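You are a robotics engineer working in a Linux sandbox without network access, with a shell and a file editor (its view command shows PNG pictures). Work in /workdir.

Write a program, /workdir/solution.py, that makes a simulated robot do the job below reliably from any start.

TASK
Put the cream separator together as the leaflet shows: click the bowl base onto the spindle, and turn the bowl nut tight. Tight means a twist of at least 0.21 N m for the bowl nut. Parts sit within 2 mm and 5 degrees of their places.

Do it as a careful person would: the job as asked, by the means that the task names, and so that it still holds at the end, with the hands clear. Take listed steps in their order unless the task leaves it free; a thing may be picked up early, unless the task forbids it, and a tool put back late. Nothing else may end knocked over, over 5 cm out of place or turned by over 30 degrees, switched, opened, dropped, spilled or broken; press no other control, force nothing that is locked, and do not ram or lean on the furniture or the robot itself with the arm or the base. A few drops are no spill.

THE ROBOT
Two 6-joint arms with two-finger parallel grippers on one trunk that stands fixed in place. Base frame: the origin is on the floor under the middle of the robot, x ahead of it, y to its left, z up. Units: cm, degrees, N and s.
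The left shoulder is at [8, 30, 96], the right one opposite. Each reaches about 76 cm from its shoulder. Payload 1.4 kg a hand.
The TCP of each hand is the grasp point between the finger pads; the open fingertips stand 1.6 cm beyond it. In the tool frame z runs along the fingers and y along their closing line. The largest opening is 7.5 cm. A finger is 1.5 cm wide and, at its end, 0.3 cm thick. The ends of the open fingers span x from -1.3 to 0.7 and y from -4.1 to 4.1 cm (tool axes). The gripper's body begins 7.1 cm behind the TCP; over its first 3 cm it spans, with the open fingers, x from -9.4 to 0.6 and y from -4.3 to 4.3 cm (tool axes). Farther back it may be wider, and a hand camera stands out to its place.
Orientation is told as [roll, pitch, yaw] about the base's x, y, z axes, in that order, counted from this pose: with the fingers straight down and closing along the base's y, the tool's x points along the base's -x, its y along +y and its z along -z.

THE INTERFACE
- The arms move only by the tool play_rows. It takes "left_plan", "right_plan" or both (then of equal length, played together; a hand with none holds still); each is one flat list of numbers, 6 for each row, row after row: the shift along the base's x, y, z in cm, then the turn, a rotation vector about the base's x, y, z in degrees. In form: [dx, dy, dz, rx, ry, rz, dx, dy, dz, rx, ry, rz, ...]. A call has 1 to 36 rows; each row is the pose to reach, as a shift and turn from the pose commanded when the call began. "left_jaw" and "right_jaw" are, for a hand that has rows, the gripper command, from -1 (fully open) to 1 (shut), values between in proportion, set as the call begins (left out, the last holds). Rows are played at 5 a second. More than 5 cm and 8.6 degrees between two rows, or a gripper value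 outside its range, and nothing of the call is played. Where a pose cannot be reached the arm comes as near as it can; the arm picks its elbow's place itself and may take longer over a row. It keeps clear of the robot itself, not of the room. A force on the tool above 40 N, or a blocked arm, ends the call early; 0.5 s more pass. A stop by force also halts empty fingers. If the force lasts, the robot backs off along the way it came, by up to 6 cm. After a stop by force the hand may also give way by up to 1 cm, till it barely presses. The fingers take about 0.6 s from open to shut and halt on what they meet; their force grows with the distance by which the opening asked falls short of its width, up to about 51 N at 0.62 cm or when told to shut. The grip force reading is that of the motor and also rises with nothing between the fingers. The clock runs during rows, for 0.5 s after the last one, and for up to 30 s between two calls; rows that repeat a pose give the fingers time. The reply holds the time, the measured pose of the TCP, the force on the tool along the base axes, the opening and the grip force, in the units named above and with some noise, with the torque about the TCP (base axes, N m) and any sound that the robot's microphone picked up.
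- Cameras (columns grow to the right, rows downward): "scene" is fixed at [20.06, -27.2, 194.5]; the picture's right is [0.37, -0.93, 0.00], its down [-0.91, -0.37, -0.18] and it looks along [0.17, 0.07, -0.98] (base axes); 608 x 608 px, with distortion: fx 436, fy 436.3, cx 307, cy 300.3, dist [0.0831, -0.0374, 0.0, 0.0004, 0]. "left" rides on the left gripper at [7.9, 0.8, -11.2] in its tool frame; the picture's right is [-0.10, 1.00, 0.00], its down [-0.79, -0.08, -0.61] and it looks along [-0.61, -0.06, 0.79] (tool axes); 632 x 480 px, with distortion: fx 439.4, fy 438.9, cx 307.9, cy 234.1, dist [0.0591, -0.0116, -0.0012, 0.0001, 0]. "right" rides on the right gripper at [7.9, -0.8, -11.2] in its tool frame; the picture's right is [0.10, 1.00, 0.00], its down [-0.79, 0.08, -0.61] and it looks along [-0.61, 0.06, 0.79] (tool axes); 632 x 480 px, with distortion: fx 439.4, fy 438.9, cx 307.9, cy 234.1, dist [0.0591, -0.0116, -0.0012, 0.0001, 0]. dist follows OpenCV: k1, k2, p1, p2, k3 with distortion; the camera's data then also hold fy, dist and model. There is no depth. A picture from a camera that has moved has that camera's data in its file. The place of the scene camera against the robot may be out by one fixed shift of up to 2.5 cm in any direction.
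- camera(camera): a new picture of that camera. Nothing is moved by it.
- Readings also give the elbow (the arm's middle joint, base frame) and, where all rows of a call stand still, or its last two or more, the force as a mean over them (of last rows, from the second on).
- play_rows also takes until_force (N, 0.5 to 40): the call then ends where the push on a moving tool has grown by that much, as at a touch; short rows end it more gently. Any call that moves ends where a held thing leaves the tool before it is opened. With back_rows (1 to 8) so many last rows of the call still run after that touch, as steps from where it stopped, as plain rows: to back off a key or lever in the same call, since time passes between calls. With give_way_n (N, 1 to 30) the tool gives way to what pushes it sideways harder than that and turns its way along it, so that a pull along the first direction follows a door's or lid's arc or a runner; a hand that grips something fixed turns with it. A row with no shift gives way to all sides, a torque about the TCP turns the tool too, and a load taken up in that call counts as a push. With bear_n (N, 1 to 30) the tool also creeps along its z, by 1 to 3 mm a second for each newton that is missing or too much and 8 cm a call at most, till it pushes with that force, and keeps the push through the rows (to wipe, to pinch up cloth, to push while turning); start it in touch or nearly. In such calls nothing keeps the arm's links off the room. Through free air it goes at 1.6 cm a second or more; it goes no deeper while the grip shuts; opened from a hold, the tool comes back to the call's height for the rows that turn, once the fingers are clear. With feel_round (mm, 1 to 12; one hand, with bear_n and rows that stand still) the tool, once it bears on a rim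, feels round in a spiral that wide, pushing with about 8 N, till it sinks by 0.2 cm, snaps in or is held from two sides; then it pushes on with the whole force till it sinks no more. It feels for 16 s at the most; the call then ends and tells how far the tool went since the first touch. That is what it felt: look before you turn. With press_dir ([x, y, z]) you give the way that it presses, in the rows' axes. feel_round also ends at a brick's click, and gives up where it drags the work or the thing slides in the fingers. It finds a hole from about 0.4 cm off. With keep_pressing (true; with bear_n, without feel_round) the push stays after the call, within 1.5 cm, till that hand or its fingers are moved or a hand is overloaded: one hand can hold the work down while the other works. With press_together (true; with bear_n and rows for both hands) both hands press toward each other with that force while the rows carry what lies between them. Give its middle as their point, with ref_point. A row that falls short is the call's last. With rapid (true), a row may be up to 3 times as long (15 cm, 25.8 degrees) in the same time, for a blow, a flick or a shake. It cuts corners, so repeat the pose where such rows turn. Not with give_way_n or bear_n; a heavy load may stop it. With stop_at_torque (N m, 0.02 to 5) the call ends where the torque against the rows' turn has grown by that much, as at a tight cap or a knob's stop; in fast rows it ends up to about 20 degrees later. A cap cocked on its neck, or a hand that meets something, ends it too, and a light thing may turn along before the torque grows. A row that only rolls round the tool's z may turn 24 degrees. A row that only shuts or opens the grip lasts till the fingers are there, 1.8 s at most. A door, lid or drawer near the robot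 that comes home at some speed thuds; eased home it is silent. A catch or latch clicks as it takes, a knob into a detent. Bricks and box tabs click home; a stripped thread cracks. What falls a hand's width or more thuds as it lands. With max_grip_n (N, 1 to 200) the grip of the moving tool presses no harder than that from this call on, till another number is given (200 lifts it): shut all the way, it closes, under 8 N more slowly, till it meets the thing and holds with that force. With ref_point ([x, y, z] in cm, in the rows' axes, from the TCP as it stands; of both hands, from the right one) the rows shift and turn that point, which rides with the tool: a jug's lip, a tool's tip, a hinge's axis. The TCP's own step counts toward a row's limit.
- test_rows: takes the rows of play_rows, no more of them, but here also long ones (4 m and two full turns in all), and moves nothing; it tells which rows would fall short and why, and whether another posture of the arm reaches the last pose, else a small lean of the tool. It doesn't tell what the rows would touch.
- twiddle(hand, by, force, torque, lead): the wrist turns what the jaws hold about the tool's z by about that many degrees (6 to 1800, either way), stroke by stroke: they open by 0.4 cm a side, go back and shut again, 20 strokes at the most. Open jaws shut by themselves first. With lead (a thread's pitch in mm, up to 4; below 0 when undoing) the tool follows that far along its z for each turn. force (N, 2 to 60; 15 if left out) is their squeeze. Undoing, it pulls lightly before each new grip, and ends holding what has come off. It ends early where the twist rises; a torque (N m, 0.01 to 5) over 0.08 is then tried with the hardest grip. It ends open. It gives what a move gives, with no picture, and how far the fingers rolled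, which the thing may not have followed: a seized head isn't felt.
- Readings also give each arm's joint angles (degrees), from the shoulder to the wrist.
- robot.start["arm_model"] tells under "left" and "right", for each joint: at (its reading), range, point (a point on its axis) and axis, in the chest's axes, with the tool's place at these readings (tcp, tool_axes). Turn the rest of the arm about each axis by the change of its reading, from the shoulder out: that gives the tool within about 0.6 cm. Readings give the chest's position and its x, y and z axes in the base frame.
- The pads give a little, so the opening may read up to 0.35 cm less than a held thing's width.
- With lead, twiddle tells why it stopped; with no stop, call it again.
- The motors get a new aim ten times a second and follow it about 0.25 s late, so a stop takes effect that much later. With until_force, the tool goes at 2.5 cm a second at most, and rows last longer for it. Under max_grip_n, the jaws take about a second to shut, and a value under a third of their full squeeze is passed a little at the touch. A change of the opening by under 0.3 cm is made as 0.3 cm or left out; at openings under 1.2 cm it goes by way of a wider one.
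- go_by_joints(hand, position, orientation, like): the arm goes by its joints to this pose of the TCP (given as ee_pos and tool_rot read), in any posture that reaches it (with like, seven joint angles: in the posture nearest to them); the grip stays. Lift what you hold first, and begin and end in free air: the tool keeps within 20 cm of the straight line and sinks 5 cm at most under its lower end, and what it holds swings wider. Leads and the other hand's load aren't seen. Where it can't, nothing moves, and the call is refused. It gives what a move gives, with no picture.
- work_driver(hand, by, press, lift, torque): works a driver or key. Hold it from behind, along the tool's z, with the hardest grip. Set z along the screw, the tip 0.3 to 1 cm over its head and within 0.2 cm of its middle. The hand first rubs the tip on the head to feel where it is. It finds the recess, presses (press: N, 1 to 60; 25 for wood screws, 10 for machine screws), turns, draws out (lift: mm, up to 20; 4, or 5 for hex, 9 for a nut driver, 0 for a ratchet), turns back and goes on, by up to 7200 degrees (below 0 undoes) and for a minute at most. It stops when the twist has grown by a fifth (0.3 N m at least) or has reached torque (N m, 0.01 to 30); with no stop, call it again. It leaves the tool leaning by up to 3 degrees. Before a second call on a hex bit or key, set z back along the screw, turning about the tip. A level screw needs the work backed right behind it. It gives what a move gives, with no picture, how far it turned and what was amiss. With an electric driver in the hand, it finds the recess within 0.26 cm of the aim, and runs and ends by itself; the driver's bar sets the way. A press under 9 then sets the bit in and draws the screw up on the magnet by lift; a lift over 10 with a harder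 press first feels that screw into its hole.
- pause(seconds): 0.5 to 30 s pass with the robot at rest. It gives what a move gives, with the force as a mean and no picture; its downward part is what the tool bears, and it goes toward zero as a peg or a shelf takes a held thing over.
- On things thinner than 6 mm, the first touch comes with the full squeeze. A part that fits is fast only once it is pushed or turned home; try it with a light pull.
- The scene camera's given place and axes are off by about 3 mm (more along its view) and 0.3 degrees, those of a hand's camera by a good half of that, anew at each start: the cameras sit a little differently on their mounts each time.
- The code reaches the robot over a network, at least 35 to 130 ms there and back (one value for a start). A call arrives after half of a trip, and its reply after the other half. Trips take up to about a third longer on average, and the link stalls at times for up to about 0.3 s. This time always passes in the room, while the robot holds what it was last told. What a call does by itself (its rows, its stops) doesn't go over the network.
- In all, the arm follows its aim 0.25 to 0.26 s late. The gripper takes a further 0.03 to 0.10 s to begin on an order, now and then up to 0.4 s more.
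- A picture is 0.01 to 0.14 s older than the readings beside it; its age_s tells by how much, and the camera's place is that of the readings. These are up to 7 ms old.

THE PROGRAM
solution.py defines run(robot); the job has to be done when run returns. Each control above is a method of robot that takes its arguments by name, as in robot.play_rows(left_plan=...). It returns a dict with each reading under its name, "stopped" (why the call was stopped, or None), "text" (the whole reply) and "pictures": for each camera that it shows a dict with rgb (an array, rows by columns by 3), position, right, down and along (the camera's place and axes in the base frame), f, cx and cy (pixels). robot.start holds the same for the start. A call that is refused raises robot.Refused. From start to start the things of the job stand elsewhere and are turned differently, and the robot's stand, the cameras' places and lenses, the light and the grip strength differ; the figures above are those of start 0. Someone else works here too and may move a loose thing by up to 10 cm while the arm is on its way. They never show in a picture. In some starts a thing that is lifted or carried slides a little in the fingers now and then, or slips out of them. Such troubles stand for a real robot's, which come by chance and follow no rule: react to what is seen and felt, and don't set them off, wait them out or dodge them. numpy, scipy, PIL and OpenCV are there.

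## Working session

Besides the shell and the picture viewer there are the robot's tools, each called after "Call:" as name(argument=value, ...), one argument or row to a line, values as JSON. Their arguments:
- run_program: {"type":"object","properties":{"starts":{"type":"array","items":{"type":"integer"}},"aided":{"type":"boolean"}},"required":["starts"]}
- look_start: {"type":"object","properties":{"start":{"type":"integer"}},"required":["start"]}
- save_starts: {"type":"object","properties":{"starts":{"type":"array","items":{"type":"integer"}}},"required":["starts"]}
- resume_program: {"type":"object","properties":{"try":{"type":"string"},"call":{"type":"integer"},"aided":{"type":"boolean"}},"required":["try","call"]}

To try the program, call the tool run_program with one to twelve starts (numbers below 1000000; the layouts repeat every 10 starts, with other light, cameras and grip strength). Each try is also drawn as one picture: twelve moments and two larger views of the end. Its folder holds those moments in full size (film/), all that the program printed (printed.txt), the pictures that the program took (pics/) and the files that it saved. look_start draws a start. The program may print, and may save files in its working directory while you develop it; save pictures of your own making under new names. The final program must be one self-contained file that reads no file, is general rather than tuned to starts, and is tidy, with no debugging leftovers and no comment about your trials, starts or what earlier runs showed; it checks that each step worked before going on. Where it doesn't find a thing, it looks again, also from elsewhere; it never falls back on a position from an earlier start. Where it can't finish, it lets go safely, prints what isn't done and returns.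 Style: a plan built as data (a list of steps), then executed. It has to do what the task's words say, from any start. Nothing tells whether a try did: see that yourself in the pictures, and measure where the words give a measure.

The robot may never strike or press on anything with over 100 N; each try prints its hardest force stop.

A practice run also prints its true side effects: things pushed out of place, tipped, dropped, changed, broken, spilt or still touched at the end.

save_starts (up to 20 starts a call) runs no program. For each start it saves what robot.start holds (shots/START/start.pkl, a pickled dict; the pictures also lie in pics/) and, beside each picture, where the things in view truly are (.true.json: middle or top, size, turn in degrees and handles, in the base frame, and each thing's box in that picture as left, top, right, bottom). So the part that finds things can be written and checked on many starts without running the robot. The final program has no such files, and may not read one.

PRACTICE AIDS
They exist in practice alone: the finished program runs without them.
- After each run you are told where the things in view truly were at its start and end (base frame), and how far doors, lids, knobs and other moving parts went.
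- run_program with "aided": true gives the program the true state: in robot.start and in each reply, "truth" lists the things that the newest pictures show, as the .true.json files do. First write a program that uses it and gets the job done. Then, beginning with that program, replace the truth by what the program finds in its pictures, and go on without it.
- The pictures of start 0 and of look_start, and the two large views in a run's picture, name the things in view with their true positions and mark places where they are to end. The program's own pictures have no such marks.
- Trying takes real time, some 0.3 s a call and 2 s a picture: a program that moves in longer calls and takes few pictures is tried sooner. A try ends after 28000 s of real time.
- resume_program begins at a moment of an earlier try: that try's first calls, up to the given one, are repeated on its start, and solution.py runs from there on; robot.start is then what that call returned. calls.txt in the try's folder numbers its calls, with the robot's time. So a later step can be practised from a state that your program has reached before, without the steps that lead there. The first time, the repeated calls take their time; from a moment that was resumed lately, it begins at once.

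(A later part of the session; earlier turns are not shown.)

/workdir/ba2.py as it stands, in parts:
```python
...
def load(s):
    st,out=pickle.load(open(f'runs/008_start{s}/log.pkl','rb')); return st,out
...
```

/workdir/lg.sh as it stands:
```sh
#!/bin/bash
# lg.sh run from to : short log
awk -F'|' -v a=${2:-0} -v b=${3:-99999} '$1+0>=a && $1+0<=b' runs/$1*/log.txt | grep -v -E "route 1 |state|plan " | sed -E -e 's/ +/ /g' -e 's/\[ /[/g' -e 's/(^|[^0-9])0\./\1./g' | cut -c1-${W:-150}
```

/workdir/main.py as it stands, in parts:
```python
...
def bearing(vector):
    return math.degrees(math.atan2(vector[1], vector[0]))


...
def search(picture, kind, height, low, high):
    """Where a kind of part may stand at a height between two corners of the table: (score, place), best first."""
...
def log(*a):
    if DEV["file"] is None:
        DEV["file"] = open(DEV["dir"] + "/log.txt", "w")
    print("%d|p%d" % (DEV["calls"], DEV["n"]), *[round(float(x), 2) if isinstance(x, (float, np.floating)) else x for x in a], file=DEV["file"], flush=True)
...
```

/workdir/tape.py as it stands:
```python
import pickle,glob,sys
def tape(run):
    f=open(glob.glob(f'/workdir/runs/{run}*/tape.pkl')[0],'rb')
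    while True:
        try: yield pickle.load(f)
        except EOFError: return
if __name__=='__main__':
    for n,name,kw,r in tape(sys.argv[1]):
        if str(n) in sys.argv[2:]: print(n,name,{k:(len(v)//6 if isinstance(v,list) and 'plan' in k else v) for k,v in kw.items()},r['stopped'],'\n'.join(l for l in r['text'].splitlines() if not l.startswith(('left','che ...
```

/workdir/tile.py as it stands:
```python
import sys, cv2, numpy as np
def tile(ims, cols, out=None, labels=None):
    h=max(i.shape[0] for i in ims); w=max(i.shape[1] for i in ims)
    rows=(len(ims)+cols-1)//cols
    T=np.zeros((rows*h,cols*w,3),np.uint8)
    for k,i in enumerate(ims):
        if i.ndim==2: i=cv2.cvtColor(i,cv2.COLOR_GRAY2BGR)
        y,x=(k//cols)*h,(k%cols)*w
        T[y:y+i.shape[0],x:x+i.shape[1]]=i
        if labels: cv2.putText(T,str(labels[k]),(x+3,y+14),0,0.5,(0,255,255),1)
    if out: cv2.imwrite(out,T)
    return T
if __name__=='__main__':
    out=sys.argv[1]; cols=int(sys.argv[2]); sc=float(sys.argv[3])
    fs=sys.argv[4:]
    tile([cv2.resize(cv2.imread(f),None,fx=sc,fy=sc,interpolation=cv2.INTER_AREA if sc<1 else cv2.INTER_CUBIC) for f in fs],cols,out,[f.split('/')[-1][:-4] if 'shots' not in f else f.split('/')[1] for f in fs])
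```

View /workdir/v/t.jpg

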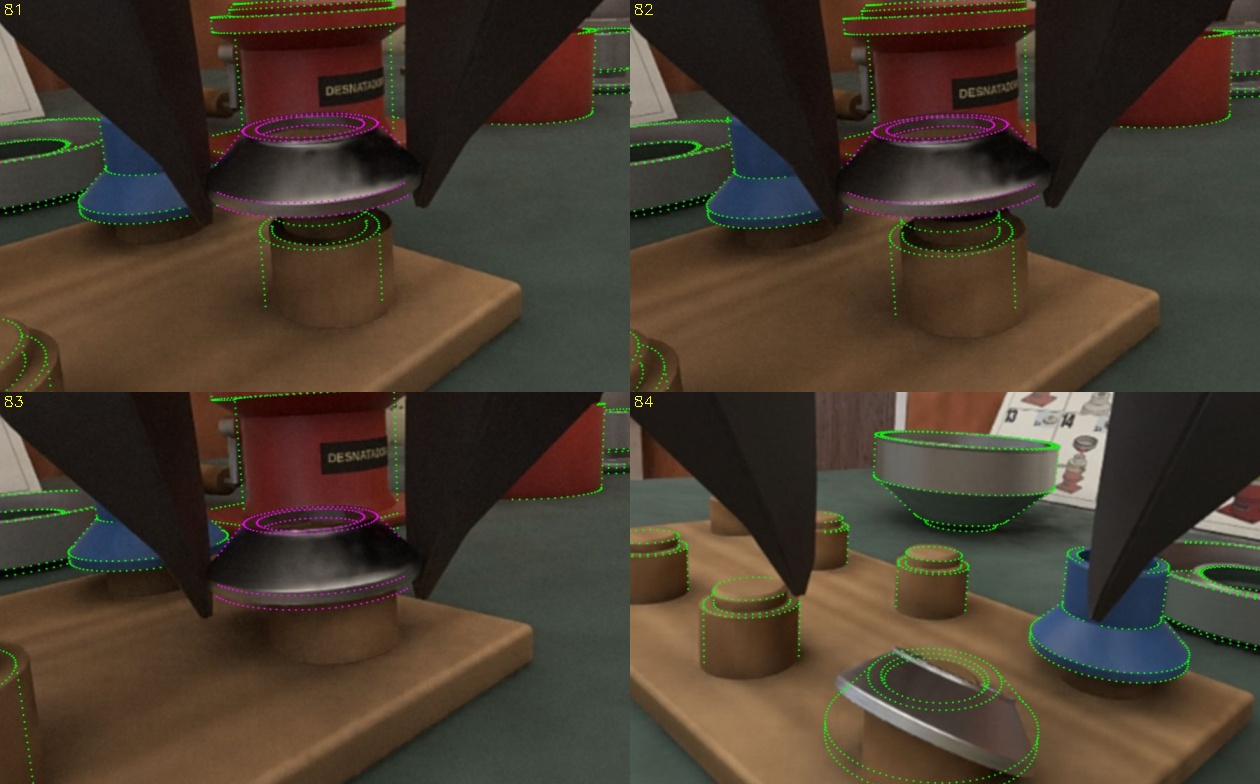

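```bash
cd /workdir; W=190 ./lg.sh 023_start53 236 290 | grep -v -E "settle|trim"; echo; W=190 ./lg.sh 023_start55 138 150; echo; W=220 ./lg.sh 023_start52 624 632;  W=220 ./lg.sh 023_start56 236 246
```

```text
238|p67 shut [-.06 .01 -.23] 4.79 9.4
240|p67 picture not matched peg21 peg16 disc40 peg26 tank21
240|p68 look right jump [. . . . -. .] 
240|p68 load .74 moved [.01 .01 -.04 -.28 .46 .33] tilt 1.39 opening 4.79
240|p68 route 2 .07
243|p69 look right jump [-.01 .02 -.02 .03 -.02 .02] dist74 base79 disc86 skim63
243|p69 load .84 moved [.02 -.01 -.01 -.24 .62 .29] tilt 1.07 opening 4.79
243|p69 aim 0 .11
245|p70 look right jump [-.03 .03 -. .03 -.08 .01] dist47 seal56 base66 disc49 disc47 disc21 crea72 disc52 disc34 unit50 skim55
245|p70 load .92 moved [-.03 . . -.26 -.7 .32] tilt 1.27 opening 4.79
245|p70 lowered [.04 .06 .82] 1.27 [.7, .3, .7]
248|p71 look right jump [.04 -.02 . -.08 .05 -.01] dist69 base76 disc48 disc75 disc23 disc71 disc60 disc64 unit77 skim63
248|p71 left [-. . .4] .82 [-.12 -. -.7 .79 -.99 -. ]
248|p71 TROUBLE the cone disc does not sit in its place
248|p71 LEG cone disc right 45 0 swing 2.77 2.6 to [58.74 -13.58 86.44]
252|p72 look right jump [-.02 -.04 -.02 .09 -.09 -.01] dist55 seal69 base47 disc58 disc37 disc86 crea66 disc39 disc16 tank62 unit36 skim62
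252|p72 aim 0 .07
255|p72 shut [.02 -.05 -.27] 4.93 13.3
257|p73 look right jump [-.01 -. -.01 -.08 .06 -.07] dist50 base39 disc19 crea75 disc9 tank67 skim62
257|p73 load .74 moved [-. -. -.01 -.32 11.73 .4 ] tilt 13.04 opening 4.93
260|p74 look right jump [.01 .04 .04 . -. .03] dist58 base64 disc11
260|p74 load .74 moved [.34 -. .23 -.31 1.64 .5 ] tilt 2.63 opening 4.93
260|p74 aim 0 .24
263|p75 look right jump [.04 -.06 .02 . -. -.06] dist72 base64 disc5
263|p75 load .75 moved [-.02 -.01 .03 -.09 .02 .14] tilt .5 opening 4.93
263|p75 aim 1 .13
265|p76 look right jump [-.06 .11 -. -.01 -.03 .08] dist49 seal78 base69 disc82 disc70 disc14 disc7 disc22 unit57 skim62
265|p76 load .75 moved [.01 -. .01 -.01 .3 .03] tilt .63 opening 4.93
265|p76 lowered [-.03 -.06 .84] .63 [-.6, -.1, 1.6]
268|p76 picture not matched dist43 base85 disc6 disc68 disc28
268|p77 look right jump [. . . . . .] 
268|p77 left [. . .4] .76 [-.08 -.03 -.66 1.38 -.31 -. ]
268|p77 TROUBLE the cone disc does not sit in its place
268|p77 LEG cone disc right 45 0 swing 2.81 2.6 to [58.74 -13.57 86.44]
272|p78 look right jump [.03 -.04 .06 -.06 .06 -.1 ] dist41 seal40 base57 disc64 disc50 disc51 disc100 crea85 disc36 disc10 unit72 skim68
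272|p78 aim 0 .37
275|p79 look right jump [-. -. . .01 -.02 .02] dist45 seal64 base56 disc57 disc58 disc55 disc92 crea79 disc40 disc9 tank100 unit62 skim60
275|p79 aim 1 .06
278|p79 shut [-.06 -.15 -.18] 4.9 14.2
280|p80 look right jump [-.04 .07 -.04 -.03 .04 .08] dist30 base6 disc20 crea83 disc8 tank66 skim57
280|p80 load .51 moved [-.19 -. -.18 -.27 -2.12 .26] tilt 1.0 opening 4.9
283|p81 look right jump [.04 -.07 .02 -.01 .01 -.13] dist81 base45 crea81 disc5 tank72 skim65
283|p81 load .57 moved [.02 . -.03 -.16 -.01 .14] tilt .59 opening 4.9
283|p81 aim 0 .22
286|p82 look right jump [.01 . .01 .03 .01 .01] dist78 base49 crea75 disc5 tank78 skim64
286|p82 load .57 moved [.03 -. -.03 -.08 .1 .08] tilt .71 opening 4.9
286|p82 aim 1 .08
288|p83 look right jump [.01 .01 .06 -.01 -.04 -. ] dist88 seal76 base31 disc72 disc78 disc1 crea70 disc8 disc8 unit64 skim64
288|p83 load .6 moved [-.03 -.01 .13 -.05 2.93 .05] tilt 2.39 opening 4.9
288|p83 lowered [.31 -.01 2.27] 2.39 [-2.7, .1, 4.7]
289|p83 route 11 .0

138|p36 settle [-.01 .08 -.35] err [.03 -.37 .16 -.15 .04 .38] bias [.07 .35 -.8 .38 .09 -.07]
139|p36 settle [-.07 -.09 .02] err [-.11 -. .04 -.01 -.11 -.28] bias [.1 .05 -.67 .26 .12 .23]
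140|p36 settle [.12 .02 .26] err [.08 -.07 .58 -.27 .05 .24] bias [.03 .05 -.65 .25 .05 .06]
141|p36 settle [.08 -.01 .35] err [.07 .38 -.22 .26 .09 -.15] bias [.06 .02 -.42 .14 .07 .16]
142|p36 settle [.04 -.02 . ] err [.01 -.63 1. -.9 -.01 -.09] bias [.09 .16 -.5 .23 .11 .11]
143|p37 look left jump [-.02 -.04 .01 -.02 . -.08] guar100 seal38 crea71 cham68 base81 floa77 stop80 hold89 unit53
143|p37 aim 1 .06
145|p37 STOPPED stopped in row 17 (left hand): the arm was blocked (hand on something outside); the commanded pose is now the measured one
145|p37 []
147|p37 nudged bowl guard [-.2 .32 -. . . .01] .38 .87
147|p38 look left jump [.15 .13 .08 -.07 -.05 .21] guar86 seal89 crea48 cham38 base39 stop60 hold66 unit32
147|p38 left [-.04 -.03 -.09] .93 [-.04 -.04 -.09 .03 .04 -.01]
147|p38 LEG milk distributor right 40 0 swing 4.41 2.09 to [58.1 -13.56 83.92]
148|p38 route 28 .16

624|p152 trim [.13 .04 .19] err [.04 -. .31 -.04 .13 .15]
626|p152 shut [.09 .12 .06] .29 49.4
628|p153 look left jump [-.05 -.11 -.02 .04 -.02 -.09] peg22 stan78 unit50
628|p153 load .68 moved [-.07 .01 -.02 -.56 -.02 .7 ] tilt 1.89 opening .29
628|p153 route 4 -.4
629|p153 SHORT ["left hand out of reach, approached as far as the arm can: row 26 (row 26: the arm would meet the robot's body; short by 1.4 cm and 2.0 degrees)"]
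630|p153 Traceback (most recent call last):
237|p67 look right jump [. .06 -.01 .03 -.05 .07] dist80 base68 disc76 disc92 disc87 crea65 skim66 disc75 unit53 seal81 tank63
237|p67 load .69 moved [.06 -.02 -.03 -.71 -6.3 .84] tilt 6.65 opening 4.88
237|p67 lowered [. .08 .75] 6.65 [.0, -.4, -.2]
240|p68 look right jump [-.01 .1 -.06 -.06 .04 .07] dist77 base77 disc65 disc80 disc68 disc68 skim84 disc74 tank60
240|p68 left [-.04 -.01 .05] .8 [-.02 . .07 1.47 -.92 . ]
240|p68 LEG cone disc right 50 0 swing -6.26 2.62 to [59.07 -12.2 86.44]
241|p68 route 4 .03
242|p68 SHORT ["right hand out of reach, approached as far as the arm can: row 18 (row 18: the arm would meet the robot's body; short by .3 cm and .0 degrees)"]
243|p68 TROUBLE a pose was out of reach
243|p68 LEG cone disc right 50 0 swing -6.26 2.62 to [59.07 -12.2 86.44]
246|p68 settle [.03 .2 .18] err [-.08 -.29 .83 -.25 -.08 -.17] bias [.08 -.02 .15 -.39 .25 .24]
```

```bash
cd /workdir; grep -E "p[0-9]+ +left " runs/023_start53/log.txt | cut -c1-130 | head -14; cat > dv.py <<'E'
import sys,cv2
from tile import tile
# dv.py RUN x y w h scale cols pic... (dev overlays, upright, coordinates in the 2x picture)
run=sys.argv[1]; x,y,w,h=map(int,sys.argv[2:6]); sc=float(sys.argv[6]); cols=int(sys.argv[7]); ns=list(map(int,sys.argv[8:]))
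base=run if '/' in run else 'runs/'+run
ims=[cv2.resize(cv2.imread(f'{base}/dev/{n:03d}.jpg')[::-1,::-1][y:y+h,x:x+w],None,fx=sc,fy=sc,interpolation=cv2.INTER_AREA) for n in ns]
tile(ims,cols,'v/t.jpg',ns)
E
python3 dv.py 023_start53 350 380 600 580 .7 3 63 64 70 71 77 83
```

```text
49|p18   left [ 0.01 -0.03 -0.01] 0.88 [ 0.02 -0.02 -0.01  0.14 -0.08 -0.01]
76|p26   left [-0.    0.03  0.47] 0.94 [ 0.    0.04  0.45 -3.14 -6.45 -0.21]
107|p31   left [ 0.01 -0.02  0.08] 0.76 [ 0.01 -0.02  0.07  0.13  0.18 -0.  ]
132|p37   left [ 0.01 -0.01  0.04] 0.85 [-0.03 -0.02  0.07  0.2  -0.2   0.01]
152|p43   left [-0.03  0.02 -0.03] 0.75 [-0.06  0.01 -0.02  0.31 -0.97 -0.01]
169|p48   left [-0.05  0.02 -0.01] 0.62 [-0.06  0.01 -0.02  0.87 -2.43 -0.  ]
189|p54   left [-0.05  0.01  0.01] 0.89 [-0.06  0.02  0.03 -0.9  -1.04 -0.  ]
209|p60   left [-0.02  0.01  0.06] 0.66 [-0.06  0.01  0.01  2.   -1.5  -0.  ]
228|p66   left [-0.02 -0.01  0.01] 0.88 [-0.03  0.01  0.04  0.85 -0.47  0.  ]
248|p71   left [-0.   0.   0.4] 0.82 [-0.12 -0.   -0.7   0.79 -0.99 -0.  ]
268|p77   left [0.  0.  0.4] 0.76 [-0.08 -0.03 -0.66  1.38 -0.31 -0.  ]
297|p86   left [-0.02 -0.   -0.21] 0.62 [-0.08 -0.04 -0.41  0.85 -1.86 -0.01]
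317|p92   left [0.  0.  0.4] 0.84 [-0.01  0.04 -0.16 -0.81 -0.36 -0.  ]
342|p99   left [ 0.   -0.02 -0.02] 0.81 [ 0.03 -0.01 -0.02  0.07 -0.7  -0.  ]
```

View /workdir/v/t.jpg

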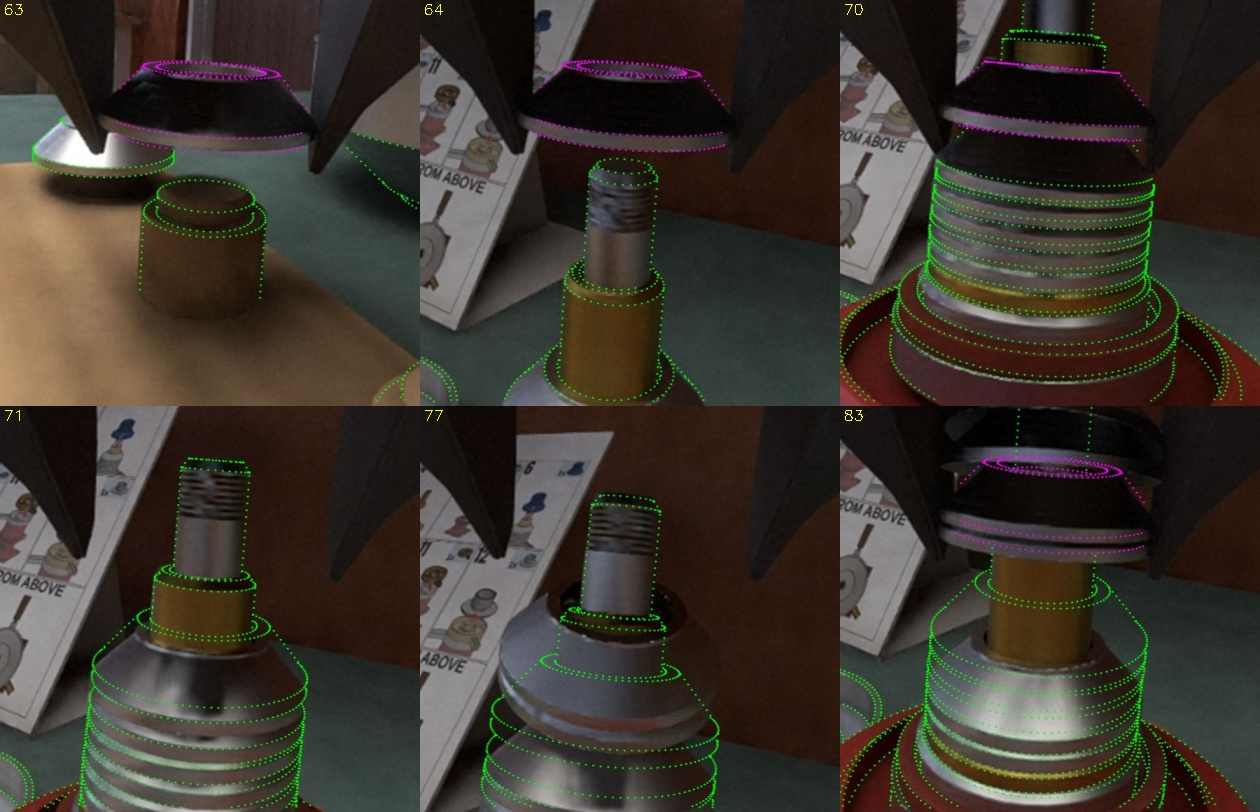

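```bash
cd /workdir; python3 - <<'E'
from main import *
from tape import tape
for run,call in (('023_start52',629),('023_start56',242)):
    prev=None
    for n,name,kw,r in tape(run):
        if name!='camera' and n<call: prev=r
        if n==call:
            side='left' if 'left_plan' in kw else 'right'
            print(run,side,'before',prev[side+'_ee_pos'],prev[side+'_tool_rot'],prev[side+'_joint angles'])
            print(' after',r[side+'_ee_pos'],r[side+'_tool_rot'],r[side+'_joint angles'],r[side+'_elbow'])
            rows=np.array(kw[side+'_plan']).reshape(-1,6)
            print((rows[:,:3]+prev[side+'_ee_pos'])[::3].round(0).tolist())
            print([l for l in r['text'].splitlines() if 'reach' in l])
            break
E
tail -12 runs/023_start52/log.txt | cut -c1-250; W=190 ./lg.sh 023_start56 360 430 | grep -v -E "settle|trim"
```

```text
023_start52 left before [60.98, 2.75, 77.94] [-4.6, -42.4, -63.9] [20.4, 74.7, 0.0, 37.0, 37.9, 58.6, -36.6]
 after [25.21, 5.3, 82.49] [-0.3, -38.5, -54.5] [51.2, 1.1, 0.0, 149.3, -8.9, 87.6, -2.6] [7.59, 27.99, 122.41]
[[61.0, 3.0, 80.0], [61.0, 4.0, 83.0], [58.0, 6.0, 84.0], [54.0, 8.0, 84.0], [48.0, 11.0, 84.0], [41.0, 14.0, 83.0], [34.0, 16.0, 82.0], [31.0, 12.0, 81.0], [25.0, 6.0, 81.0], [21.0, 3.0, 81.0], [25.0, -4.0, 82.0], [29.0, -10.0, 83.0]]
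["left hand out of reach, approached as far as the arm can: row 26 (row 26: the arm would meet the robot's body; short by 1.4 cm and 2.0 degrees)"]
023_start56 right before [58.33, -13.21, 90.44] [-0.8, -57.0, 22.5] [16.8, 29.3, 0.0, 102.3, -8.6, 86.1, -3.1]
 after [28.31, -7.58, 85.42] [0.5, -51.3, 43.0] [45.7, -8.3, 0.0, 158.4, -21.4, 91.7, 1.7] [4.69, -31.31, 122.11]
[[58.0, -13.0, 90.0], [54.0, -15.0, 92.0], [46.0, -18.0, 93.0], [38.0, -20.0, 91.0], [35.0, -18.0, 88.0], [31.0, -11.0, 86.0], [26.0, -6.0, 83.0], [25.0, -2.0, 83.0], [30.0, 4.0, 85.0], [34.0, 10.0, 86.0], [38.0, 16.0, 86.0], [41.0, 20.0, 85.0]]
["right hand out of reach, approached as far as the arm can: row 18 (row 18: the arm would meet the robot's body; short by 0.3 cm and 0.0 degrees)"]
        ^^^^^^^^^^^^^^^^^^^^^^^^^^^^^^^^^^^^^^^^^^^^^^^^^^^^^^^^
        orientation=reading[self.side + "_tool_rot"], like=reading[self.side + "_joint angles"]))
        ^^^^^^^^^^^^^^^^^^^^^^^^^^^^^^^^^^^^^^^^^^^^^^^^^^^^^^^^^^^^^^^^^^^^^^^^^^^^^^^^^^^^^^^^
  File "solution.py", line 2045, in call
    r = getattr(self.r, name)(**kw)
           ~~~~~~~~~~~~^^
Refused: it found no way there; nothing moved

360|p102 look right jump [.02 -.02 .05 -.02 -.02 -.09] dist97 base52 disc84 crea58 skim63 unit53 seal56 tank71
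360|p102 load .9 moved [. . -. .01 .02 -.01] tilt .69 opening 6.15
360|p102 lowered [.22 .03 1.35] .69 [-5.4, -1.7, 9.3]
364|p103 look right jump [. -.05 -.03 -.07 .07 . ] top57 crea69 skim54 tank81
364|p103 load .92 moved [-.03 .01 . -.2 -.37 .16] tilt .21 opening 6.15
364|p103 aim 0 .06
366|p104 look right jump [-.03 .08 -.02 .03 -.08 .09] dist60 base55 disc39 disc49 crea65 skim60 disc49 unit54 seal60 tank73
366|p104 load .95 moved [.03 -.02 -. .19 .34 -.15] tilt .15 opening 6.15
366|p104 brink [.04 .08 .02]
368|p105 look right jump [.01 .05 .05 .01 -.05 .03] dist97 base49 disc82 crea58 skim60 unit53 seal66 tank66
368|p105 load .89 moved [. -. . .05 .03 -.04] tilt 1.06 opening 6.15
368|p105 lowered [.24 . 1.38] 1.06 [-3.7, -1.7, 8.6]
372|p106 look right jump [.02 -.07 -.01 -.03 .08 -.04] top38 crea69 skim53 tank83
372|p106 load .94 moved [-.03 .01 .02 -.05 -.16 .03] tilt .22 opening 6.15
372|p106 aim 0 .1
374|p107 look right jump [-. -.01 -. -. -. .01] top51 crea77 skim51 tank82
374|p107 load .9 moved [-.01 .01 -.01 -.14 -.2 .11] tilt .29 opening 6.15
374|p107 aim 1 .07
376|p108 look right jump [-.01 .08 -. .01 .01 .03] dist86 base40 disc56 disc54 crea77 skim60 disc35 unit57 seal52 tank73
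376|p108 load .91 moved [.04 -.02 -.02 .16 .32 -.12] tilt .11 opening 6.15
376|p108 brink [-. .07 .11]
378|p108 nudged cream spout [-.12 .04 -. . -. . ] .49 .8
378|p109 look right jump [.03 -.08 .04 -.01 -.05 -.11] dist84 base61 disc90 crea80 skim54 unit43 seal60 tank72
378|p109 load .89 moved [-.01 . . -.03 -.03 .02] tilt .76 opening 6.15
378|p109 lowered [.17 .06 1.36] .76 [-5.1, -1.4, 8.5]
379|p109 TROUBLE the bowl hood does not go down to its place
380|p109 route 14 .0
383|p110 look right jump [-.01 .01 -.01 -.01 -. .02] stan56 cham76
383|p110 load .87 moved [-.02 -.01 .04 .05 .11 -.03] tilt .36 opening 6.15
383|p110 aim 0 .04
385|p111 look right jump [. -.01 . -. -.02 .02] stan53 cham69
385|p111 load .83 moved [-.01 .01 -. -.02 -.16 -. ] tilt .68 opening 6.15
385|p111 lowered [.28 -.08 .03] .68 [-.4, .2, 1.1]
387|p111 LEG bowl hood right 40 0 swing -4.33 2.7 to [59.08 -12.21 83.5 ]
392|p112 look right jump [-.11 -.06 .03 -.02 -.05 -.13] hold83 cham71 hood82
392|p112 aim 0 .07
395|p112 shut [.1 -.1 .15] 6.15 48.9
397|p112 nudged float chamber [.1 -.03 . . -. . ] .54 .78
397|p113 look right jump [-.01 .03 -.03 -.01 .06 .05] hold61 cham78
397|p113 load .95 moved [-.04 . .02 . .06 . ] tilt 1.39 opening 6.15
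397|p113 route 3 -.46
401|p113 nudged skim spout [-.06 .02 -. . -. -.74] .54 .71
401|p114 look right jump [.01 -. .02 -.02 .05 .03] top60 crea40 skim71 tank81
401|p114 load .94 moved [-.01 .01 -.02 -.04 -.43 .04] tilt .35 opening 6.15
401|p114 aim 0 .09
404|p115 look right jump [.03 -.04 .01 -.02 . -.04] top61 crea77 skim68 tank80
404|p115 load .95 moved [. . -. -.05 .01 .04] tilt .12 opening 6.15
404|p115 aim 1 .01
406|p116 look right jump [.01 .05 -.01 -. .02 .02] dist74 base36 disc76 disc81 crea80 skim61 disc68 unit67 seal58 tank74
406|p116 load .93 moved [.02 -.01 -. .1 .15 -.09] tilt .1 opening 6.15
406|p116 brink [-.07 .11 .06]
410|p117 look right jump [.01 -.04 -.01 -.02 -.01 -.04] top58 crea75 skim60 tank74
410|p117 load .91 moved [-.01 . .02 .02 -.09 -.01] tilt .14 opening 6.15
410|p117 aim 0 .21
413|p118 look right jump [. .02 .01 -.01 .02 .03] top53 crea67 skim77 tank81
413|p118 load .89 moved [-. . . -.02 -.01 .02] tilt .13 opening 6.15
413|p118 aim 1 .04
415|p119 look right jump [.02 .02 -.01 .05 -.03 .04] dist73 base54 disc30 disc50 crea78 skim57 disc42 unit63 seal63 tank70
415|p119 load .9 moved [.01 -.01 -.02 .03 .07 -.03] tilt .27 opening 6.15
415|p119 brink [-.07 .06 .07]
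417|p120 look right jump [-.01 .05 .01 -.02 .02 .04] base76 crea81 skim59 unit51 seal72 tank60
417|p120 load .9 moved [.01 . -. -.03 .17 .03] tilt .17 opening 6.15
417|p120 lowered [.04 .02 -.05] .17 [-.7, -.7, 2.4]
420|p121 look right jump [.01 -.01 -.01 -.06 -.01 -.05] base80 crea77 skim47 tank79 hood89
420|p121 left [-.02 .02 -. ] .92 [-.03 .02 -. -.07 .24 -. ]
420|p121 LEG bowl nut right 35 0 swing 1.29 2.65 to [59.05 -12.3 90.7 ]
421|p121 route 4 .0
425|p121 spot bowl nut [39.49 -18.64 74. ] False 0
425|p122 look right jump [-. .01 -.02 .01 -. .02] peg66 base85 peg68 peg71 peg59 skim79 guar75 unit82 seal86 tank53 nut0
425|p122 TROUBLE the bowl nut is not where it was
425|p122 FIND bowl nut [39.49 -18.64 74. ] True
425|p122 route 2 .0
427|p123 look right jump [. -.05 -.01 .01 .06 -.11] peg81 guar78 unit53
427|p123 spot bowl nut [39.49 -18.64 74. ] False 0
429|p123 FIND bowl nut [43.26 -57.34 74. ] True
```

```bash
cd /workdir; cat > low.py <<'E'
import re,sys,glob,collections
out=collections.defaultdict(list)
for f in sorted(sum([glob.glob(f'runs/{a}*/log.txt') for a in sys.argv[1:]],[])):
    kind=None; brink=''
    for l in open(f):
        m=re.search(r'LEG (\w+ \w+) (\w+) (\d+).* to \[(.*)\]',l)
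        if m: kind=m[1]+('' if float(m[4].split()[2])>80 else ' (relay)'); arm=m[2][0]+m[3]
        m=re.search(r'brink \[(.*?)\]',l)
        if m: brink='(%d,%d)'%tuple(round(100*float(x)) for x in m[1].split()[:2])
        m=re.search(r'^(\d+).*lowered \[(.*?)\] (\S+)',l)
        if m:
            out[kind].append('%s:%s%s%d,%d,%d/%.0f'%(f.split('start')[1].split('/')[0],arm,brink or ' ',*[round(100*float(x)) for x in m[2].split()],float(m[3]))); brink=''
for k,v in out.items():
    if k!='cone disc': print(k,' '.join(v))
E
python3 low.py 023
```

```text
bowl base 50:r30 6,-1,10/1 51:r30 3,0,9/0 52:r30 -3,-1,23/0 53:r35 -3,-4,20/1 55:r30 -4,-1,19/0 56:r30 -3,-2,19/0 57:r30 -2,0,18/0 59:r30 4,-1,8/0
bowl seal 50:r55(13,5)-16,-1,135/1 51:r55(2,-3)-1,-2,132/0 52:r55(-3,4)-3,3,119/0 53:r55(-5,4)0,4,121/1 55:r55(2,0)-2,1,133/0 56:r55(27,-3)-5,-5,114/0 57:r55(10,-4)-8,-1,129/0 59:r55(3,-6)1,-4,138/1
milk distributor 50:r30 -7,0,8/0 51:r35 6,0,-1/0 52:r40 7,0,-1/0 53:r40 -5,-2,4/1 55:r40 -11,-1,2/1 56:r35 8,-2,0/0 57:r40 3,4,0/0 59:r40 2,-1,0/0
top disc 50:r35 -1,-1,6/0 52:r40 -1,3,-8/0 53:r40 7,-2,-12/1 55:r40 8,-5,-4/0 56:r40 8,5,-8/1 57:r40 2,6,-15/0 59:r40 -1,-1,0/0
bowl hood 50:r40(-8,-2)1,-2,-3/0 52:r40(-2,7)19,4,139/1 52:r40(6,3)14,3,136/1 52:r40(-4,3)8,7,0/0 53:r40(5,6)6,4,-4/0 55:r40(3,4)8,-1,-3/0 56:r40(-15,5)21,4,136/1 56:r40(1,9)22,3,135/1 56:r40(4,8)24,0,138/1 56:r40(0,7)17,6,136/1 56:r40 28,-8,3/1 56:r40(-7,6)4,2,-5/0 57:r40(-3,0)7,-1,-3/0 59:r40(0,-2)5,0,-4/0
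bowl nut 50:r40(3,-5)1,-4,152/0 50:r30(8,-5)0,-5,147/0 52:r40(2,6)1,6,159/0 53:r40(2,-5)-2,-5,143/0 55:r40(-15,-2)-1,-3,154/0 56:r40(-7,-4)-5,-4,143/0 57:r40(-9,1)5,0,187/0 59:r40(8,-1)3,0,169/0
cone disc (relay) 51:l40 27,11,43/1 52:l40 19,-5,0/3 56:l40 19,2,-8/2 57:l40 16,-1,-10/1 57:l35 2,-6,-5/1 57:l40 9,-9,-3/1 59:l40 16,3,-8/0 59:l40 13,2,-6/2
bowl guard 52:r40(-4,9)15,9,8/1 53:r40(-1,-4)19,-4,4/0 55:r40(6,8)11,8,6/1 56:r40(-4,0)10,-1,9/1 57:r40(7,-5)26,-5,1/0 59:r40(-8,7)14,8,3/0
skim spout 53:r45(4,-5)-3,-24,13/0 55:r40(1,-3)7,-3,9/0 56:r35(-5,-2)12,2,8/0 57:r40(-2,0)5,4,9/0 59:r40(-2,-5)0,-6,5/0
cream spout 53:r50(2,-4)-6,2,8/0 55:r45(-3,-1)10,-1,19/1 56:r45(0,-9)-15,2,103/10 56:r45(1,-2)25,-6,122/1 56:r45(19,-4)34,-19,127/2 56:r45(-7,-4)8,4,126/2 56:r45 14,-7,26/1 56:r50(-13,-5)-12,4,15/0 57:r45(-4,5)-2,0,8/0
float chamber 53:r40 18,1,9/0 55:r40 24,4,1/0 56:r40 17,4,6/0 57:r40 20,-4,7/0
milk float 53:r35 10,-9,16/2 55:r35 15,-8,12/3 56:r35 30,-8,14/3 57:r35 26,-2,14/2
milk tank (relay) 53:l40 26,7,4/0 55:l40 -12,-21,14/0 56:l40 33,5,5/0 57:l40 15,-9,13/0
milk tank 53:r40 43,-5,75/2 53:r40 31,-5,76/2 53:r40 61,-2,77/2 53:r40 52,-4,77/2 53:r40 46,-9,76/2 53:r40 42,11,12/1 53:r40 42,-1,78/2 53:r40 39,8,76/2 53:r40 39,2,76/2 53:r40 48,0,77/2 53:r40 50,-1,76/2 53:r40 71,-1,13/1 55:r40 0,-8,26/0 56:r40 34,-9,74/2 56:r40 48,0,73/2 56:r40 28,-7,72/1 56:r40 36,-7,76/2 56:r40 -3,-11,14/0 57:r40 -17,-9,25/1
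tank stopper 55:r55 7,7,106/1 55:r55 15,2,111/1 55:r55 14,2,111/1 55:r55 19,-5,111/1 55:r55 14,-4,112/1 55:r55 190,8,312/5 56:r50 5,1,113/1 56:r50 79,-8,164/3 56:r50 4,-2,108/1 56:r50 6,-3,106/1 56:r50 5,4,104/1 56:r50 96,17,206/6 57:r50 8,-6,129/1 57:r50 7,-10,121/1 57:r50 18,0,130/2 57:r50 26,1,113/1 57:r50 29,4,112/2
skim spout (relay) 56:l40 3,7,9/0 57:r45 43,-1,17/1 59:l40 -1,-22,7/0
```

```bash
cd /workdir; cat runs/023_start53/printed.txt | cut -c1-200 | tail -20; n=$(grep -n "LEG milk tank right" runs/023_start53/log.txt | head -1 | sed -E 's/^[0-9]+:([0-9]+).*/\1/'); echo $n; W=170 ./lg.sh 023_start53 $n $((n+45))
```

```text
Trying again, as the cone disc does not sit in its place.
Trying again, as the cone disc does not sit in its place.
Trying again, as the milk tank does not go down to its place.
Trying again, as the milk tank does not go down to its place.
 self.look(arm, part)
    ~~~~~~~~~^^^^^^^^^^^
  File "solution.py", line 1673, in look
    raise Trouble(f"the {part.kind} is not where it was")
<run_path>.Trouble: the milk tank is not where it was

real 3926 cpu 201 calls 829 pics 211
708
708|p178 LEG milk tank right 40 1 swing 13.59 22.58 to [58.95 -13.54 94.54]
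713|p178 settle [.07 -.15 -.11] err [.26 -.16 -.06 .11 .16 .31] bias [-.15 -.33 .28 -.11 .05 .06]
714|p179 look right jump [.02 -.02 .03 -.04 -.02 -.21] peg69 guar50 peg60 peg62 peg83 peg62 peg70 peg81 peg82 tank62 unit85 skim60
714|p179 aim 0 .1
715|p179 trim [-.04 .09 -.09] err [.3 -.16 .2 -.36 .24 .31]
717|p179 shut [-.23 .12 -.31] .45 50.4
719|p180 look right jump [-.02 .02 -.05 -.06 .04 .05] peg55 peg56 peg59 peg47 peg65 peg69 peg64 skim50
719|p180 load .88 moved [.1 -.12 -.33 1.81 .48 -.67] tilt 2.57 opening .45
719|p180 route 4 -1.65
721|p180 settle [-.6 -.34 -.92] err [.23 -.43 -.36 -1. .25 -.25] bias [-.15 -.33 .28 -.11 .05 .06]
722|p180 settle [-.29 -.05 -.34] err [-.14 .06 -.54 -.13 -.29 -.26] bias [.03 -.67 -.01 -.91 .25 -.14]
723|p181 look right jump [-.02 -.05 -.05 -. .02 -.05] cham59
723|p181 load .9 moved [.05 . -.08 .19 -.03 .19] tilt .61 opening .45
723|p181 aim 0 .42
724|p181 settle [-.3 .12 -.28] err [-.3 -.02 -.31 -.2 -.3 -.34] bias [.03 -.67 -.01 -.91 .25 -.14]
725|p181 settle [-.09 -.17 -.31] err [.18 .12 -.72 .21 .18 .18] bias [-.21 -.69 -.25 -1.07 .01 -.41]
726|p181 settle [.04 -.01 -.07] err [.1 -.08 .01 -.03 .28 .3 ] bias [-.1 -.62 -.68 -.95 .12 -.3 ]
727|p182 look right jump [-.01 -. -.01 -. .01 -. ] cham68
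727|p182 load .9 moved [.02 . -.02 -. . .11] tilt .13 opening .45
727|p182 aim 1 .03
729|p183 look right jump [-.02 .02 -.01 -. .01 .02] cham73
729|p183 load .89 moved [-.01 -. .01 -.01 -.04 -.05] tilt 1.64 opening .45
729|p183 lowered [.43 -.05 .75] 1.64 [1.6, -.5, 1.0]
732|p183 settle [-.01 -.13 -.15] err [.27 .22 -.66 .29 .5 .37] bias [-.1 -.62 -.68 -.95 .12 -.3 ]
733|p184 look right jump [-.02 .01 -.02 -.01 .02 .01] cham78
733|p184 load .89 moved [.01 . -.01 -.01 -. .07] tilt .24 opening .45
733|p184 aim 0 .13
734|p184 settle [-.06 -.13 -.16] err [.17 .03 -.28 -.02 .2 .1 ] bias [-.1 -.62 -.68 -.95 .12 -.3 ]
735|p184 settle [.07 .08 .03] err [.02 . -.01 .13 .26 .22] bias [.04 -.59 -.91 -.97 .28 -.22]
736|p184 settle [-.06 . -.09] err [-.04 .19 -.52 .39 -.13 -.35] bias [.05 -.59 -.92 -.89 .43 -.09]
737|p185 look right jump [.01 -.04 -.01 -.01 .01 -.04] cham68
737|p185 load .89 moved [.01 .01 -. -.02 .02 .04] tilt .15 opening .45
737|p185 aim 1 .08
739|p186 look right jump [-.02 .03 -.01 -. .01 .03] cham85
739|p186 load .89 moved [-.01 -.01 . .04 -.01 -.05] tilt 1.53 opening .45
739|p186 lowered [.31 -.05 .76] 1.53 [2.6, 1.1, -.5]
742|p186 settle [-.07 .06 -.02] err [-.08 -.06 .12 -.17 -.02 -.09] bias [.05 -.59 -.92 -.89 .43 -.09]
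743|p187 look right jump [.01 -.04 -.01 -. . -.04] cham55
743|p187 load .88 moved [.01 . -.01 -.03 -.03 .07] tilt .17 opening .45
743|p187 aim 0 .07
745|p188 look right jump [-.03 .06 -. . .01 .06] cham70
745|p188 load .88 moved [-.01 -. .01 . -.03 -.05] tilt 1.69 opening .45
745|p188 lowered [.61 -.02 .77] 1.69 [2.6, .8, 1.9]
748|p188 settle [.02 .04 -.04] err [.03 -.43 .75 -.52 .15 -.02] bias [.05 -.59 -.92 -.89 .43 -.09]
749|p189 look right jump [. -.02 -.01 -.01 . -.02] cham73
749|p189 load .88 moved [.01 . -.01 . .01 .03] tilt .26 opening .45
749|p189 aim 0 .03
751|p190 look right jump [-.02 .01 -.02 -.01 .01 .01] cham85
751|p190 load .87 moved [-.01 -. .01 .01 -.02 -.04] tilt 1.69 opening .45
751|p190 lowered [.52 -.04 .77] 1.69 [1.5, 1.5, 1.2]
```

```bash
cd /workdir; python3 dv.py 023_start53 0 200 1264 760 .6 2 180 182 183 188
```

```text
(no output)
```

View /workdir/v/t.jpg

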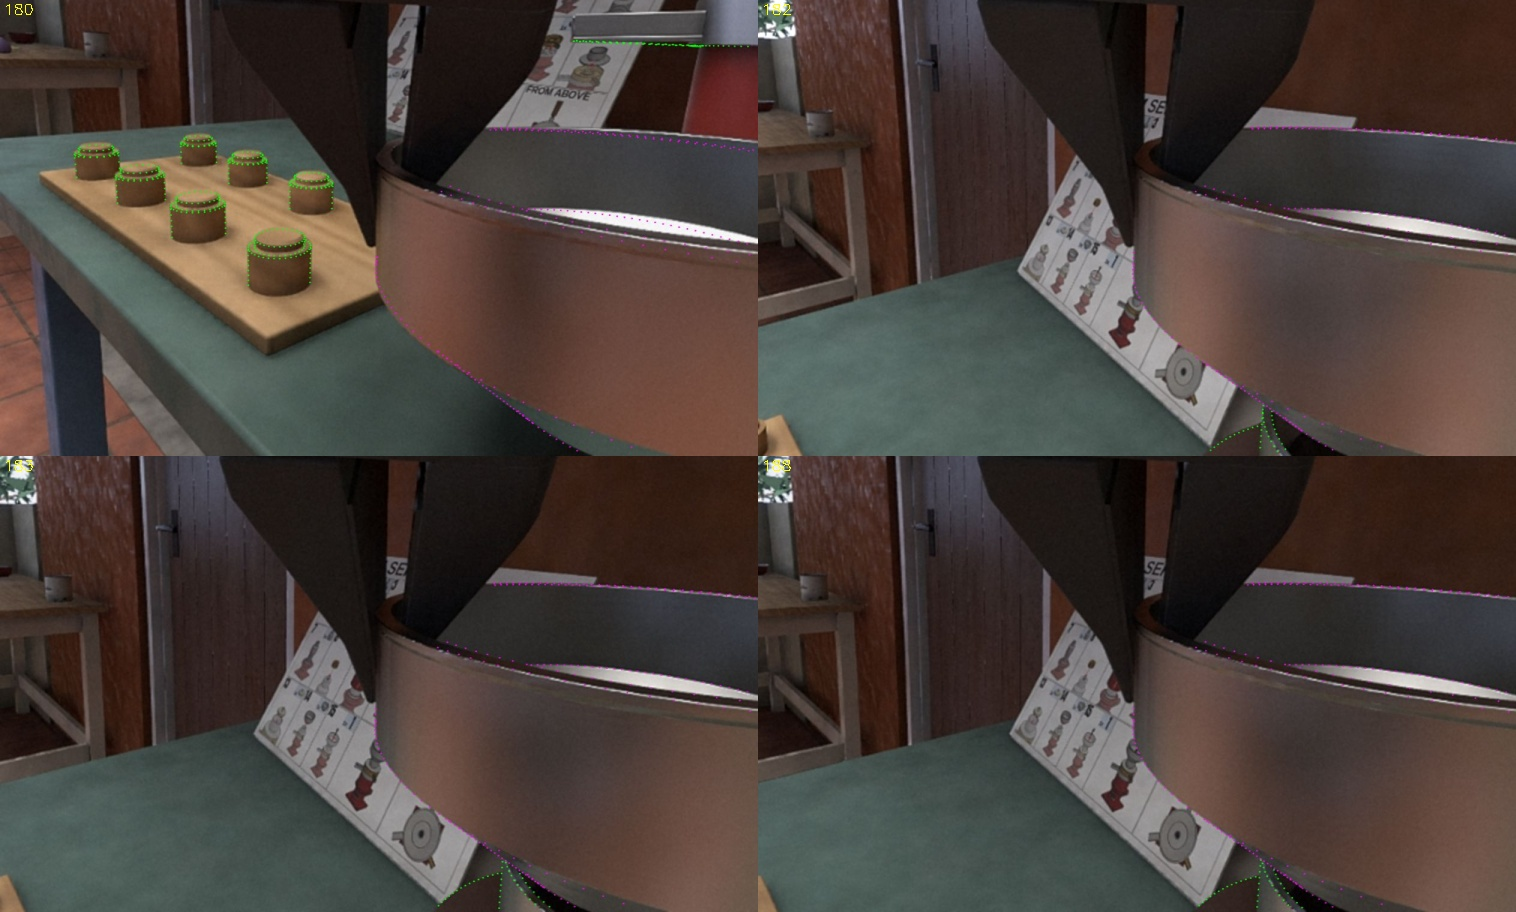

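```bash
cd /workdir; cat > ps.py <<'E'
import pickle,glob
def poses(run):
    f=open(glob.glob(f'/workdir/runs/{run}*/poses.pkl')[0],'rb')
    while True:
        try: yield pickle.load(f)
        except EOFError: return
E
python3 - <<'E'
from ps import poses
from main import *
for s in (50,51,52,53,55,56,57,59):
    P=list(poses(f'023_start{s}'))
    y=[[bearing(p[:,0]) for k,p,f in t[4] if k=='drive unit'][0] for t in P]
    print(s,np.array(y)[[0,3,6,10,15,20,40,60,min(len(y)-1,130),-1]].round(1), [(k[:5],round(bearing(p[:,0]),1)) for k,p,f in P[-1][4] if 'spout' in k and f])
E
for s in 53 55 56 57 59; do W=170 ./lg.sh 023_start$s 500 | awk '/LEG/{k=$3} k~/skim|cream/ && /p[0-9]+ left/' ; done;  W=170 ./lg.sh 023_start59 545 680 | grep -v -E "settle|trim"
```

```text
50 [-0.   0.3  0.3  0.3  0.2  0.2  0.2  0.2  0.2  0.2] []
51 [1.6 1.6 1.4 1.2 1.  1.  1.  1.  0.9 0.9] []
52 [ 1.7  0.6  0.5  0.4  0.5  0.5  0.2  0.2 -0.  -0.1] []
53 [ 1.6 -0.1 -0.2 -0.1 -0.1 -0.1 -0.1 -0.1 -0.1 -0.2] [('cream', -120.7), ('skim ', 119.0)]
55 [-1.7 -0.5 -0.4 -0.4 -0.4 -0.4 -0.4 -0.3 -0.3 -0.4] [('cream', -120.6), ('skim ', 119.0)]
56 [-0.1  1.6  1.3  1.1  1.2  1.2  1.1  1.1  1.1  0.7] [('cream', -119.8), ('skim ', 120.4)]
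57 [-0.  -0.8 -0.6 -0.6 -0.6 -0.6 -0.7 -0.6 -0.6 -0.6] [('cream', -121.2), ('skim ', 118.4)]
59 [-0.1 -0.7 -0.4 -0.5 -0.5 -0.5 -0.6 -0.6 -0.5 -0.4] [('skim ', 119.8)]
599|p149 left [.03 -.04 .01] .59 [.03 -.13 .14 .49 .32 .23]
636|p159 left [. .02 .05] .78 [-.04 .06 .13 -.07 .55 -.56]
819|p191 left [-.01 -.05 .03] .74 [.07 -. .09 -.23 .11 .14]
866|p203 left [.01 .02 .05] .8 [.04 .02 .18 .16 .51 -.18]
739|p182 left [-.01 -.04 .05] .72 [.07 .01 .11 -.27 .15 .25]
890|p222 left [-.02 -. .06] .71 [.06 . .13 -.17 .12 2.71]
730|p173 left [.02 -.09 .01] .77 [.02 .04 .1 -.17 .09 -.08]
761|p182 left [.04 .06 .09] .79 [-.01 .09 .12 .23 .14 -.29]
626|p155 left [-.02 -.04 .01] .62 [.04 -.02 .06 -.07 -.11 1.4 ]
545|p134 picture not matched seal36 crea40 unit17 base22 hood67
545|p135 look right jump [. . . . . .] 
545|p135 load .92 moved [-.09 .06 -.01 -.28 -.32 .09] tilt 1.93 opening .28
545|p135 route 3 -.56
549|p136 look right jump [-.01 -.01 -.02 -.06 .03 .01] tank80 skim57
549|p136 load .81 moved [.03 -. . .04 .15 -.02] tilt .74 opening .28
549|p136 aim 0 .26
554|p137 look right jump [-.01 .06 .01 .02 -.01 .06] tank77 skim54
554|p137 load .81 moved [. . .01 -.04 -.04 .04] tilt .12 opening .28
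554|p137 aim 1 .07
556|p138 look right jump [. .03 -.03 .02 . .01] tank67 unit74 skim64 base100 hood81 nut72
556|p138 load .91 moved [. .01 .01 -.05 -.01 .03] tilt .45 opening .28
556|p138 brink [-.08 .07 .12]
560|p139 look right jump [.04 -.05 .02 .02 -. -.08] tank65 unit78 skim68 hood79
560|p139 load .96 moved [-.03 -. -. .1 -.13 -.13] tilt .5 opening .28
560|p139 lowered [.14 .08 .03] .5 [.2, .3, .5]
563|p140 look right jump [.02 -.06 -.04 .01 .01 -.06] guar97 tank75 skim63 base50 hood75 nut57
563|p140 left [.01 .05 .05] .98 [-.01 .05 .05 -.18 .2 -.01]
563|p140 LEG skim spout right 45 1 swing -6.9 9.25 to [43. -8. 74.]
564|p140 route 3 .07
569|p140 picture not matched tank69 skim3
569|p141 look right jump [. . . -. -. .] 
569|p141 TROUBLE the skim spout is not where it was
571|p141 FIND skim spout [64.7 1.3 74. ] True
571|p141 route 3 -4.86
576|p142 look left jump [.08 .09 .03 -.01 -.04 .13] crea70 unit51
576|p142 spot skim spout [64.7 1.29 74.02] [68.29 9.41 74. ] .76
577|p143 look left jump [. -.01 .03 -.02 .01 -.01] guar100 crea68 unit59 skim74
577|p143 LEG skim spout left 40 -1 swing -34.07 31.19 to [43. -16. 74.]
581|p144 look left jump [.1 .05 .04 -.06 -.1 .11] crea68 unit51 skim65
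581|p144 aim 0 .08
585|p144 shut [-.11 .07 -.1 ] .3 58.3
587|p145 look left jump [. -.08 -.07 .12 -.05 -.01] guar93 unit33
587|p145 load .75 moved [.1 -.04 -.1 -.12 .15 -.3 ] tilt 1.96 opening .3
587|p145 route 4 -.41
592|p146 look left jump [-.07 .05 .1 .04 . -.08] guar96 floa69 stan75 crea79 stop92 hold84 unit66 cham68
592|p146 load .82 moved [-.01 -.01 .01 .02 -.1 .01] tilt .27 opening .3
592|p146 aim 0 .3
594|p147 look left jump [-.01 -.02 -.02 -.02 .02 -.04] floa69 stan70 crea81 stop81 hold77 unit66 cham65
594|p147 load .8 moved [.02 -.01 -.04 -.01 .05 -.13] tilt .25 opening .3
594|p147 lowered [-.01 -.22 .07] .25 [-.7, 1.1, 1.0]
596|p147 LEG skim spout right 40 -1 swing -40.84 21.19 to [58.11 -12.75 86.73]
597|p147 route 3 .0
603|p148 look right jump [-.02 .01 -.01 -.01 -.02 -. ] guar88 floa68 stan72 crea79 stop86 hold80 unit62 skim63 cham66
603|p148 aim 0 .39
607|p149 look right jump [-. -. -.01 .03 .01 -.01] guar90 floa68 stan70 crea63 stop78 hold79 unit61 skim64 cham68
607|p149 aim 1 .11
610|p149 shut [.02 . .06] .3 58.4
612|p150 look right jump [-.02 .05 -.06 . .07 .07] guar88 floa72 stan66 crea69 stop88 hold75 unit39 cham67
612|p150 load .71 moved [-.02 -.01 . .05 .06 .02] tilt 1.55 opening .3
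612|p150 route 3 -.37
615|p151 look right jump [-. -.11 -.07 -.05 -.01 -.06] guar98 hood67
615|p151 load .64 moved [-.01 -.01 -.01 -.05 -.01 .03] tilt .88 opening .3
615|p151 aim 0 .31
619|p152 look right jump [-.01 .01 -.02 . -. .01] guar100 hood63
619|p152 load .66 moved [.02 -.01 -.03 -.07 .03 -.05] tilt .33 opening .3
619|p152 aim 1 .05
621|p153 look right jump [.01 -.11 .01 -.01 .04 -.17] guar92 crea73 base86 hood74 nut78
621|p153 load .68 moved [.01 -.01 -.02 -.03 -.06 -.06] tilt .1 opening .3
621|p153 brink [-.02 -.05 .22]
623|p154 look right jump [-.01 .04 .04 .02 . .03] guar87 crea70 base50 hood70 nut69
623|p154 load .71 moved [-. -. -. -.04 .11 .04] tilt .24 opening .3
623|p154 lowered [-. -.06 .05] .24 [.4, -.6, .7]
626|p155 look right jump [-.01 .01 -.06 -.02 .04 -.01] crea68 tank74 skim35 base65 hood83 nut82
626|p155 left [-.02 -.04 .01] .62 [.04 -.02 .06 -.07 -.11 1.4 ]
626|p155 DRAW [79.62 -24.31 74.02] [-7.99 -.44 . ] right 55
627|p155 route 4 .06
631|p156 look right jump [-.02 .12 .02 . -.02 .09] crea58
631|p156 aim 0 .32
635|p157 look right jump [-.02 . .01 . .01 .01] crea67
635|p157 aim 1 .17
640|p157 FIND cream spout [71.64 -24.75 74. ] True
642|p157 picture not matched guar17 unit34
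642|p158 look right jump [. . . . . .] 
642|p158 spot cream spout [71.64 -24.75 74.02] [77.62 -24.37 74. ] .58
644|p158 FIND cream spout [77.11 -24.49 74. ] True
646|p158 picture not matched unit8
646|p159 look right jump [. . . . . .] 
646|p159 spot cream spout [71.64 -24.75 74.02] [77.52 -24.36 74. ] .68
647|p160 look right jump [.02 .01 -.02 -. .03 .01] crea69 unit4
647|p160 DRAW [77.48 -24.37 74. ] [-7.99 -.29 . ] right 50
651|p160 picture not matched crea32
651|p161 look right jump [. . . . . .] 
651|p161 TROUBLE the cream spout is not where it was
651|p161 FIND cream spout [77.48 -24.37 74. ] True
653|p162 look right jump [-.01 -.09 -.06 -.04 . -.07] guar84 unit78 skim45
653|p162 spot cream spout [77.48 -24.42 74. ] [76.92 -24.44 74. ] .68
654|p163 look right jump [-.01 . -.03 .01 -.02 .02] guar90 crea67 unit75 skim78
654|p163 DRAW [76.91 -24.46 74. ] [-7.99 -.31 . ] right 45
658|p164 look right jump [-.03 .06 -. .01 -.01 .05] crea58
658|p164 aim 0 .27
662|p164 nudged cream spout [.22 -.04 . -. -. 1.11] .43 .65
662|p165 look right jump [-.02 .02 -.04 . .02 .02] crea64
662|p165 aim 1 .41
666|p165 picture not matched crea32
666|p166 look right jump [. . . . . .] 
666|p166 TROUBLE the cream spout is not where it was
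666|p166 FIND cream spout [77.15 -24.5 74. ] True
668|p166 picture not matched unit4
668|p167 look right jump [. . . . . .] 
668|p167 spot cream spout [77.15 -24.5 74. ] [77.41 -24.43 74. ] .6
669|p168 look right jump [.01 . -.02 -. .04 . ] crea64 unit4
669|p168 DRAW [77.38 -24.44 74.01] [-8. -.28 . ] right 50
674|p169 look right jump [.03 -.02 .05 .02 -.01 -.01] crea36
674|p169 TROUBLE the cream spout is not where it was
674|p169 Traceback (most recent call last):
```

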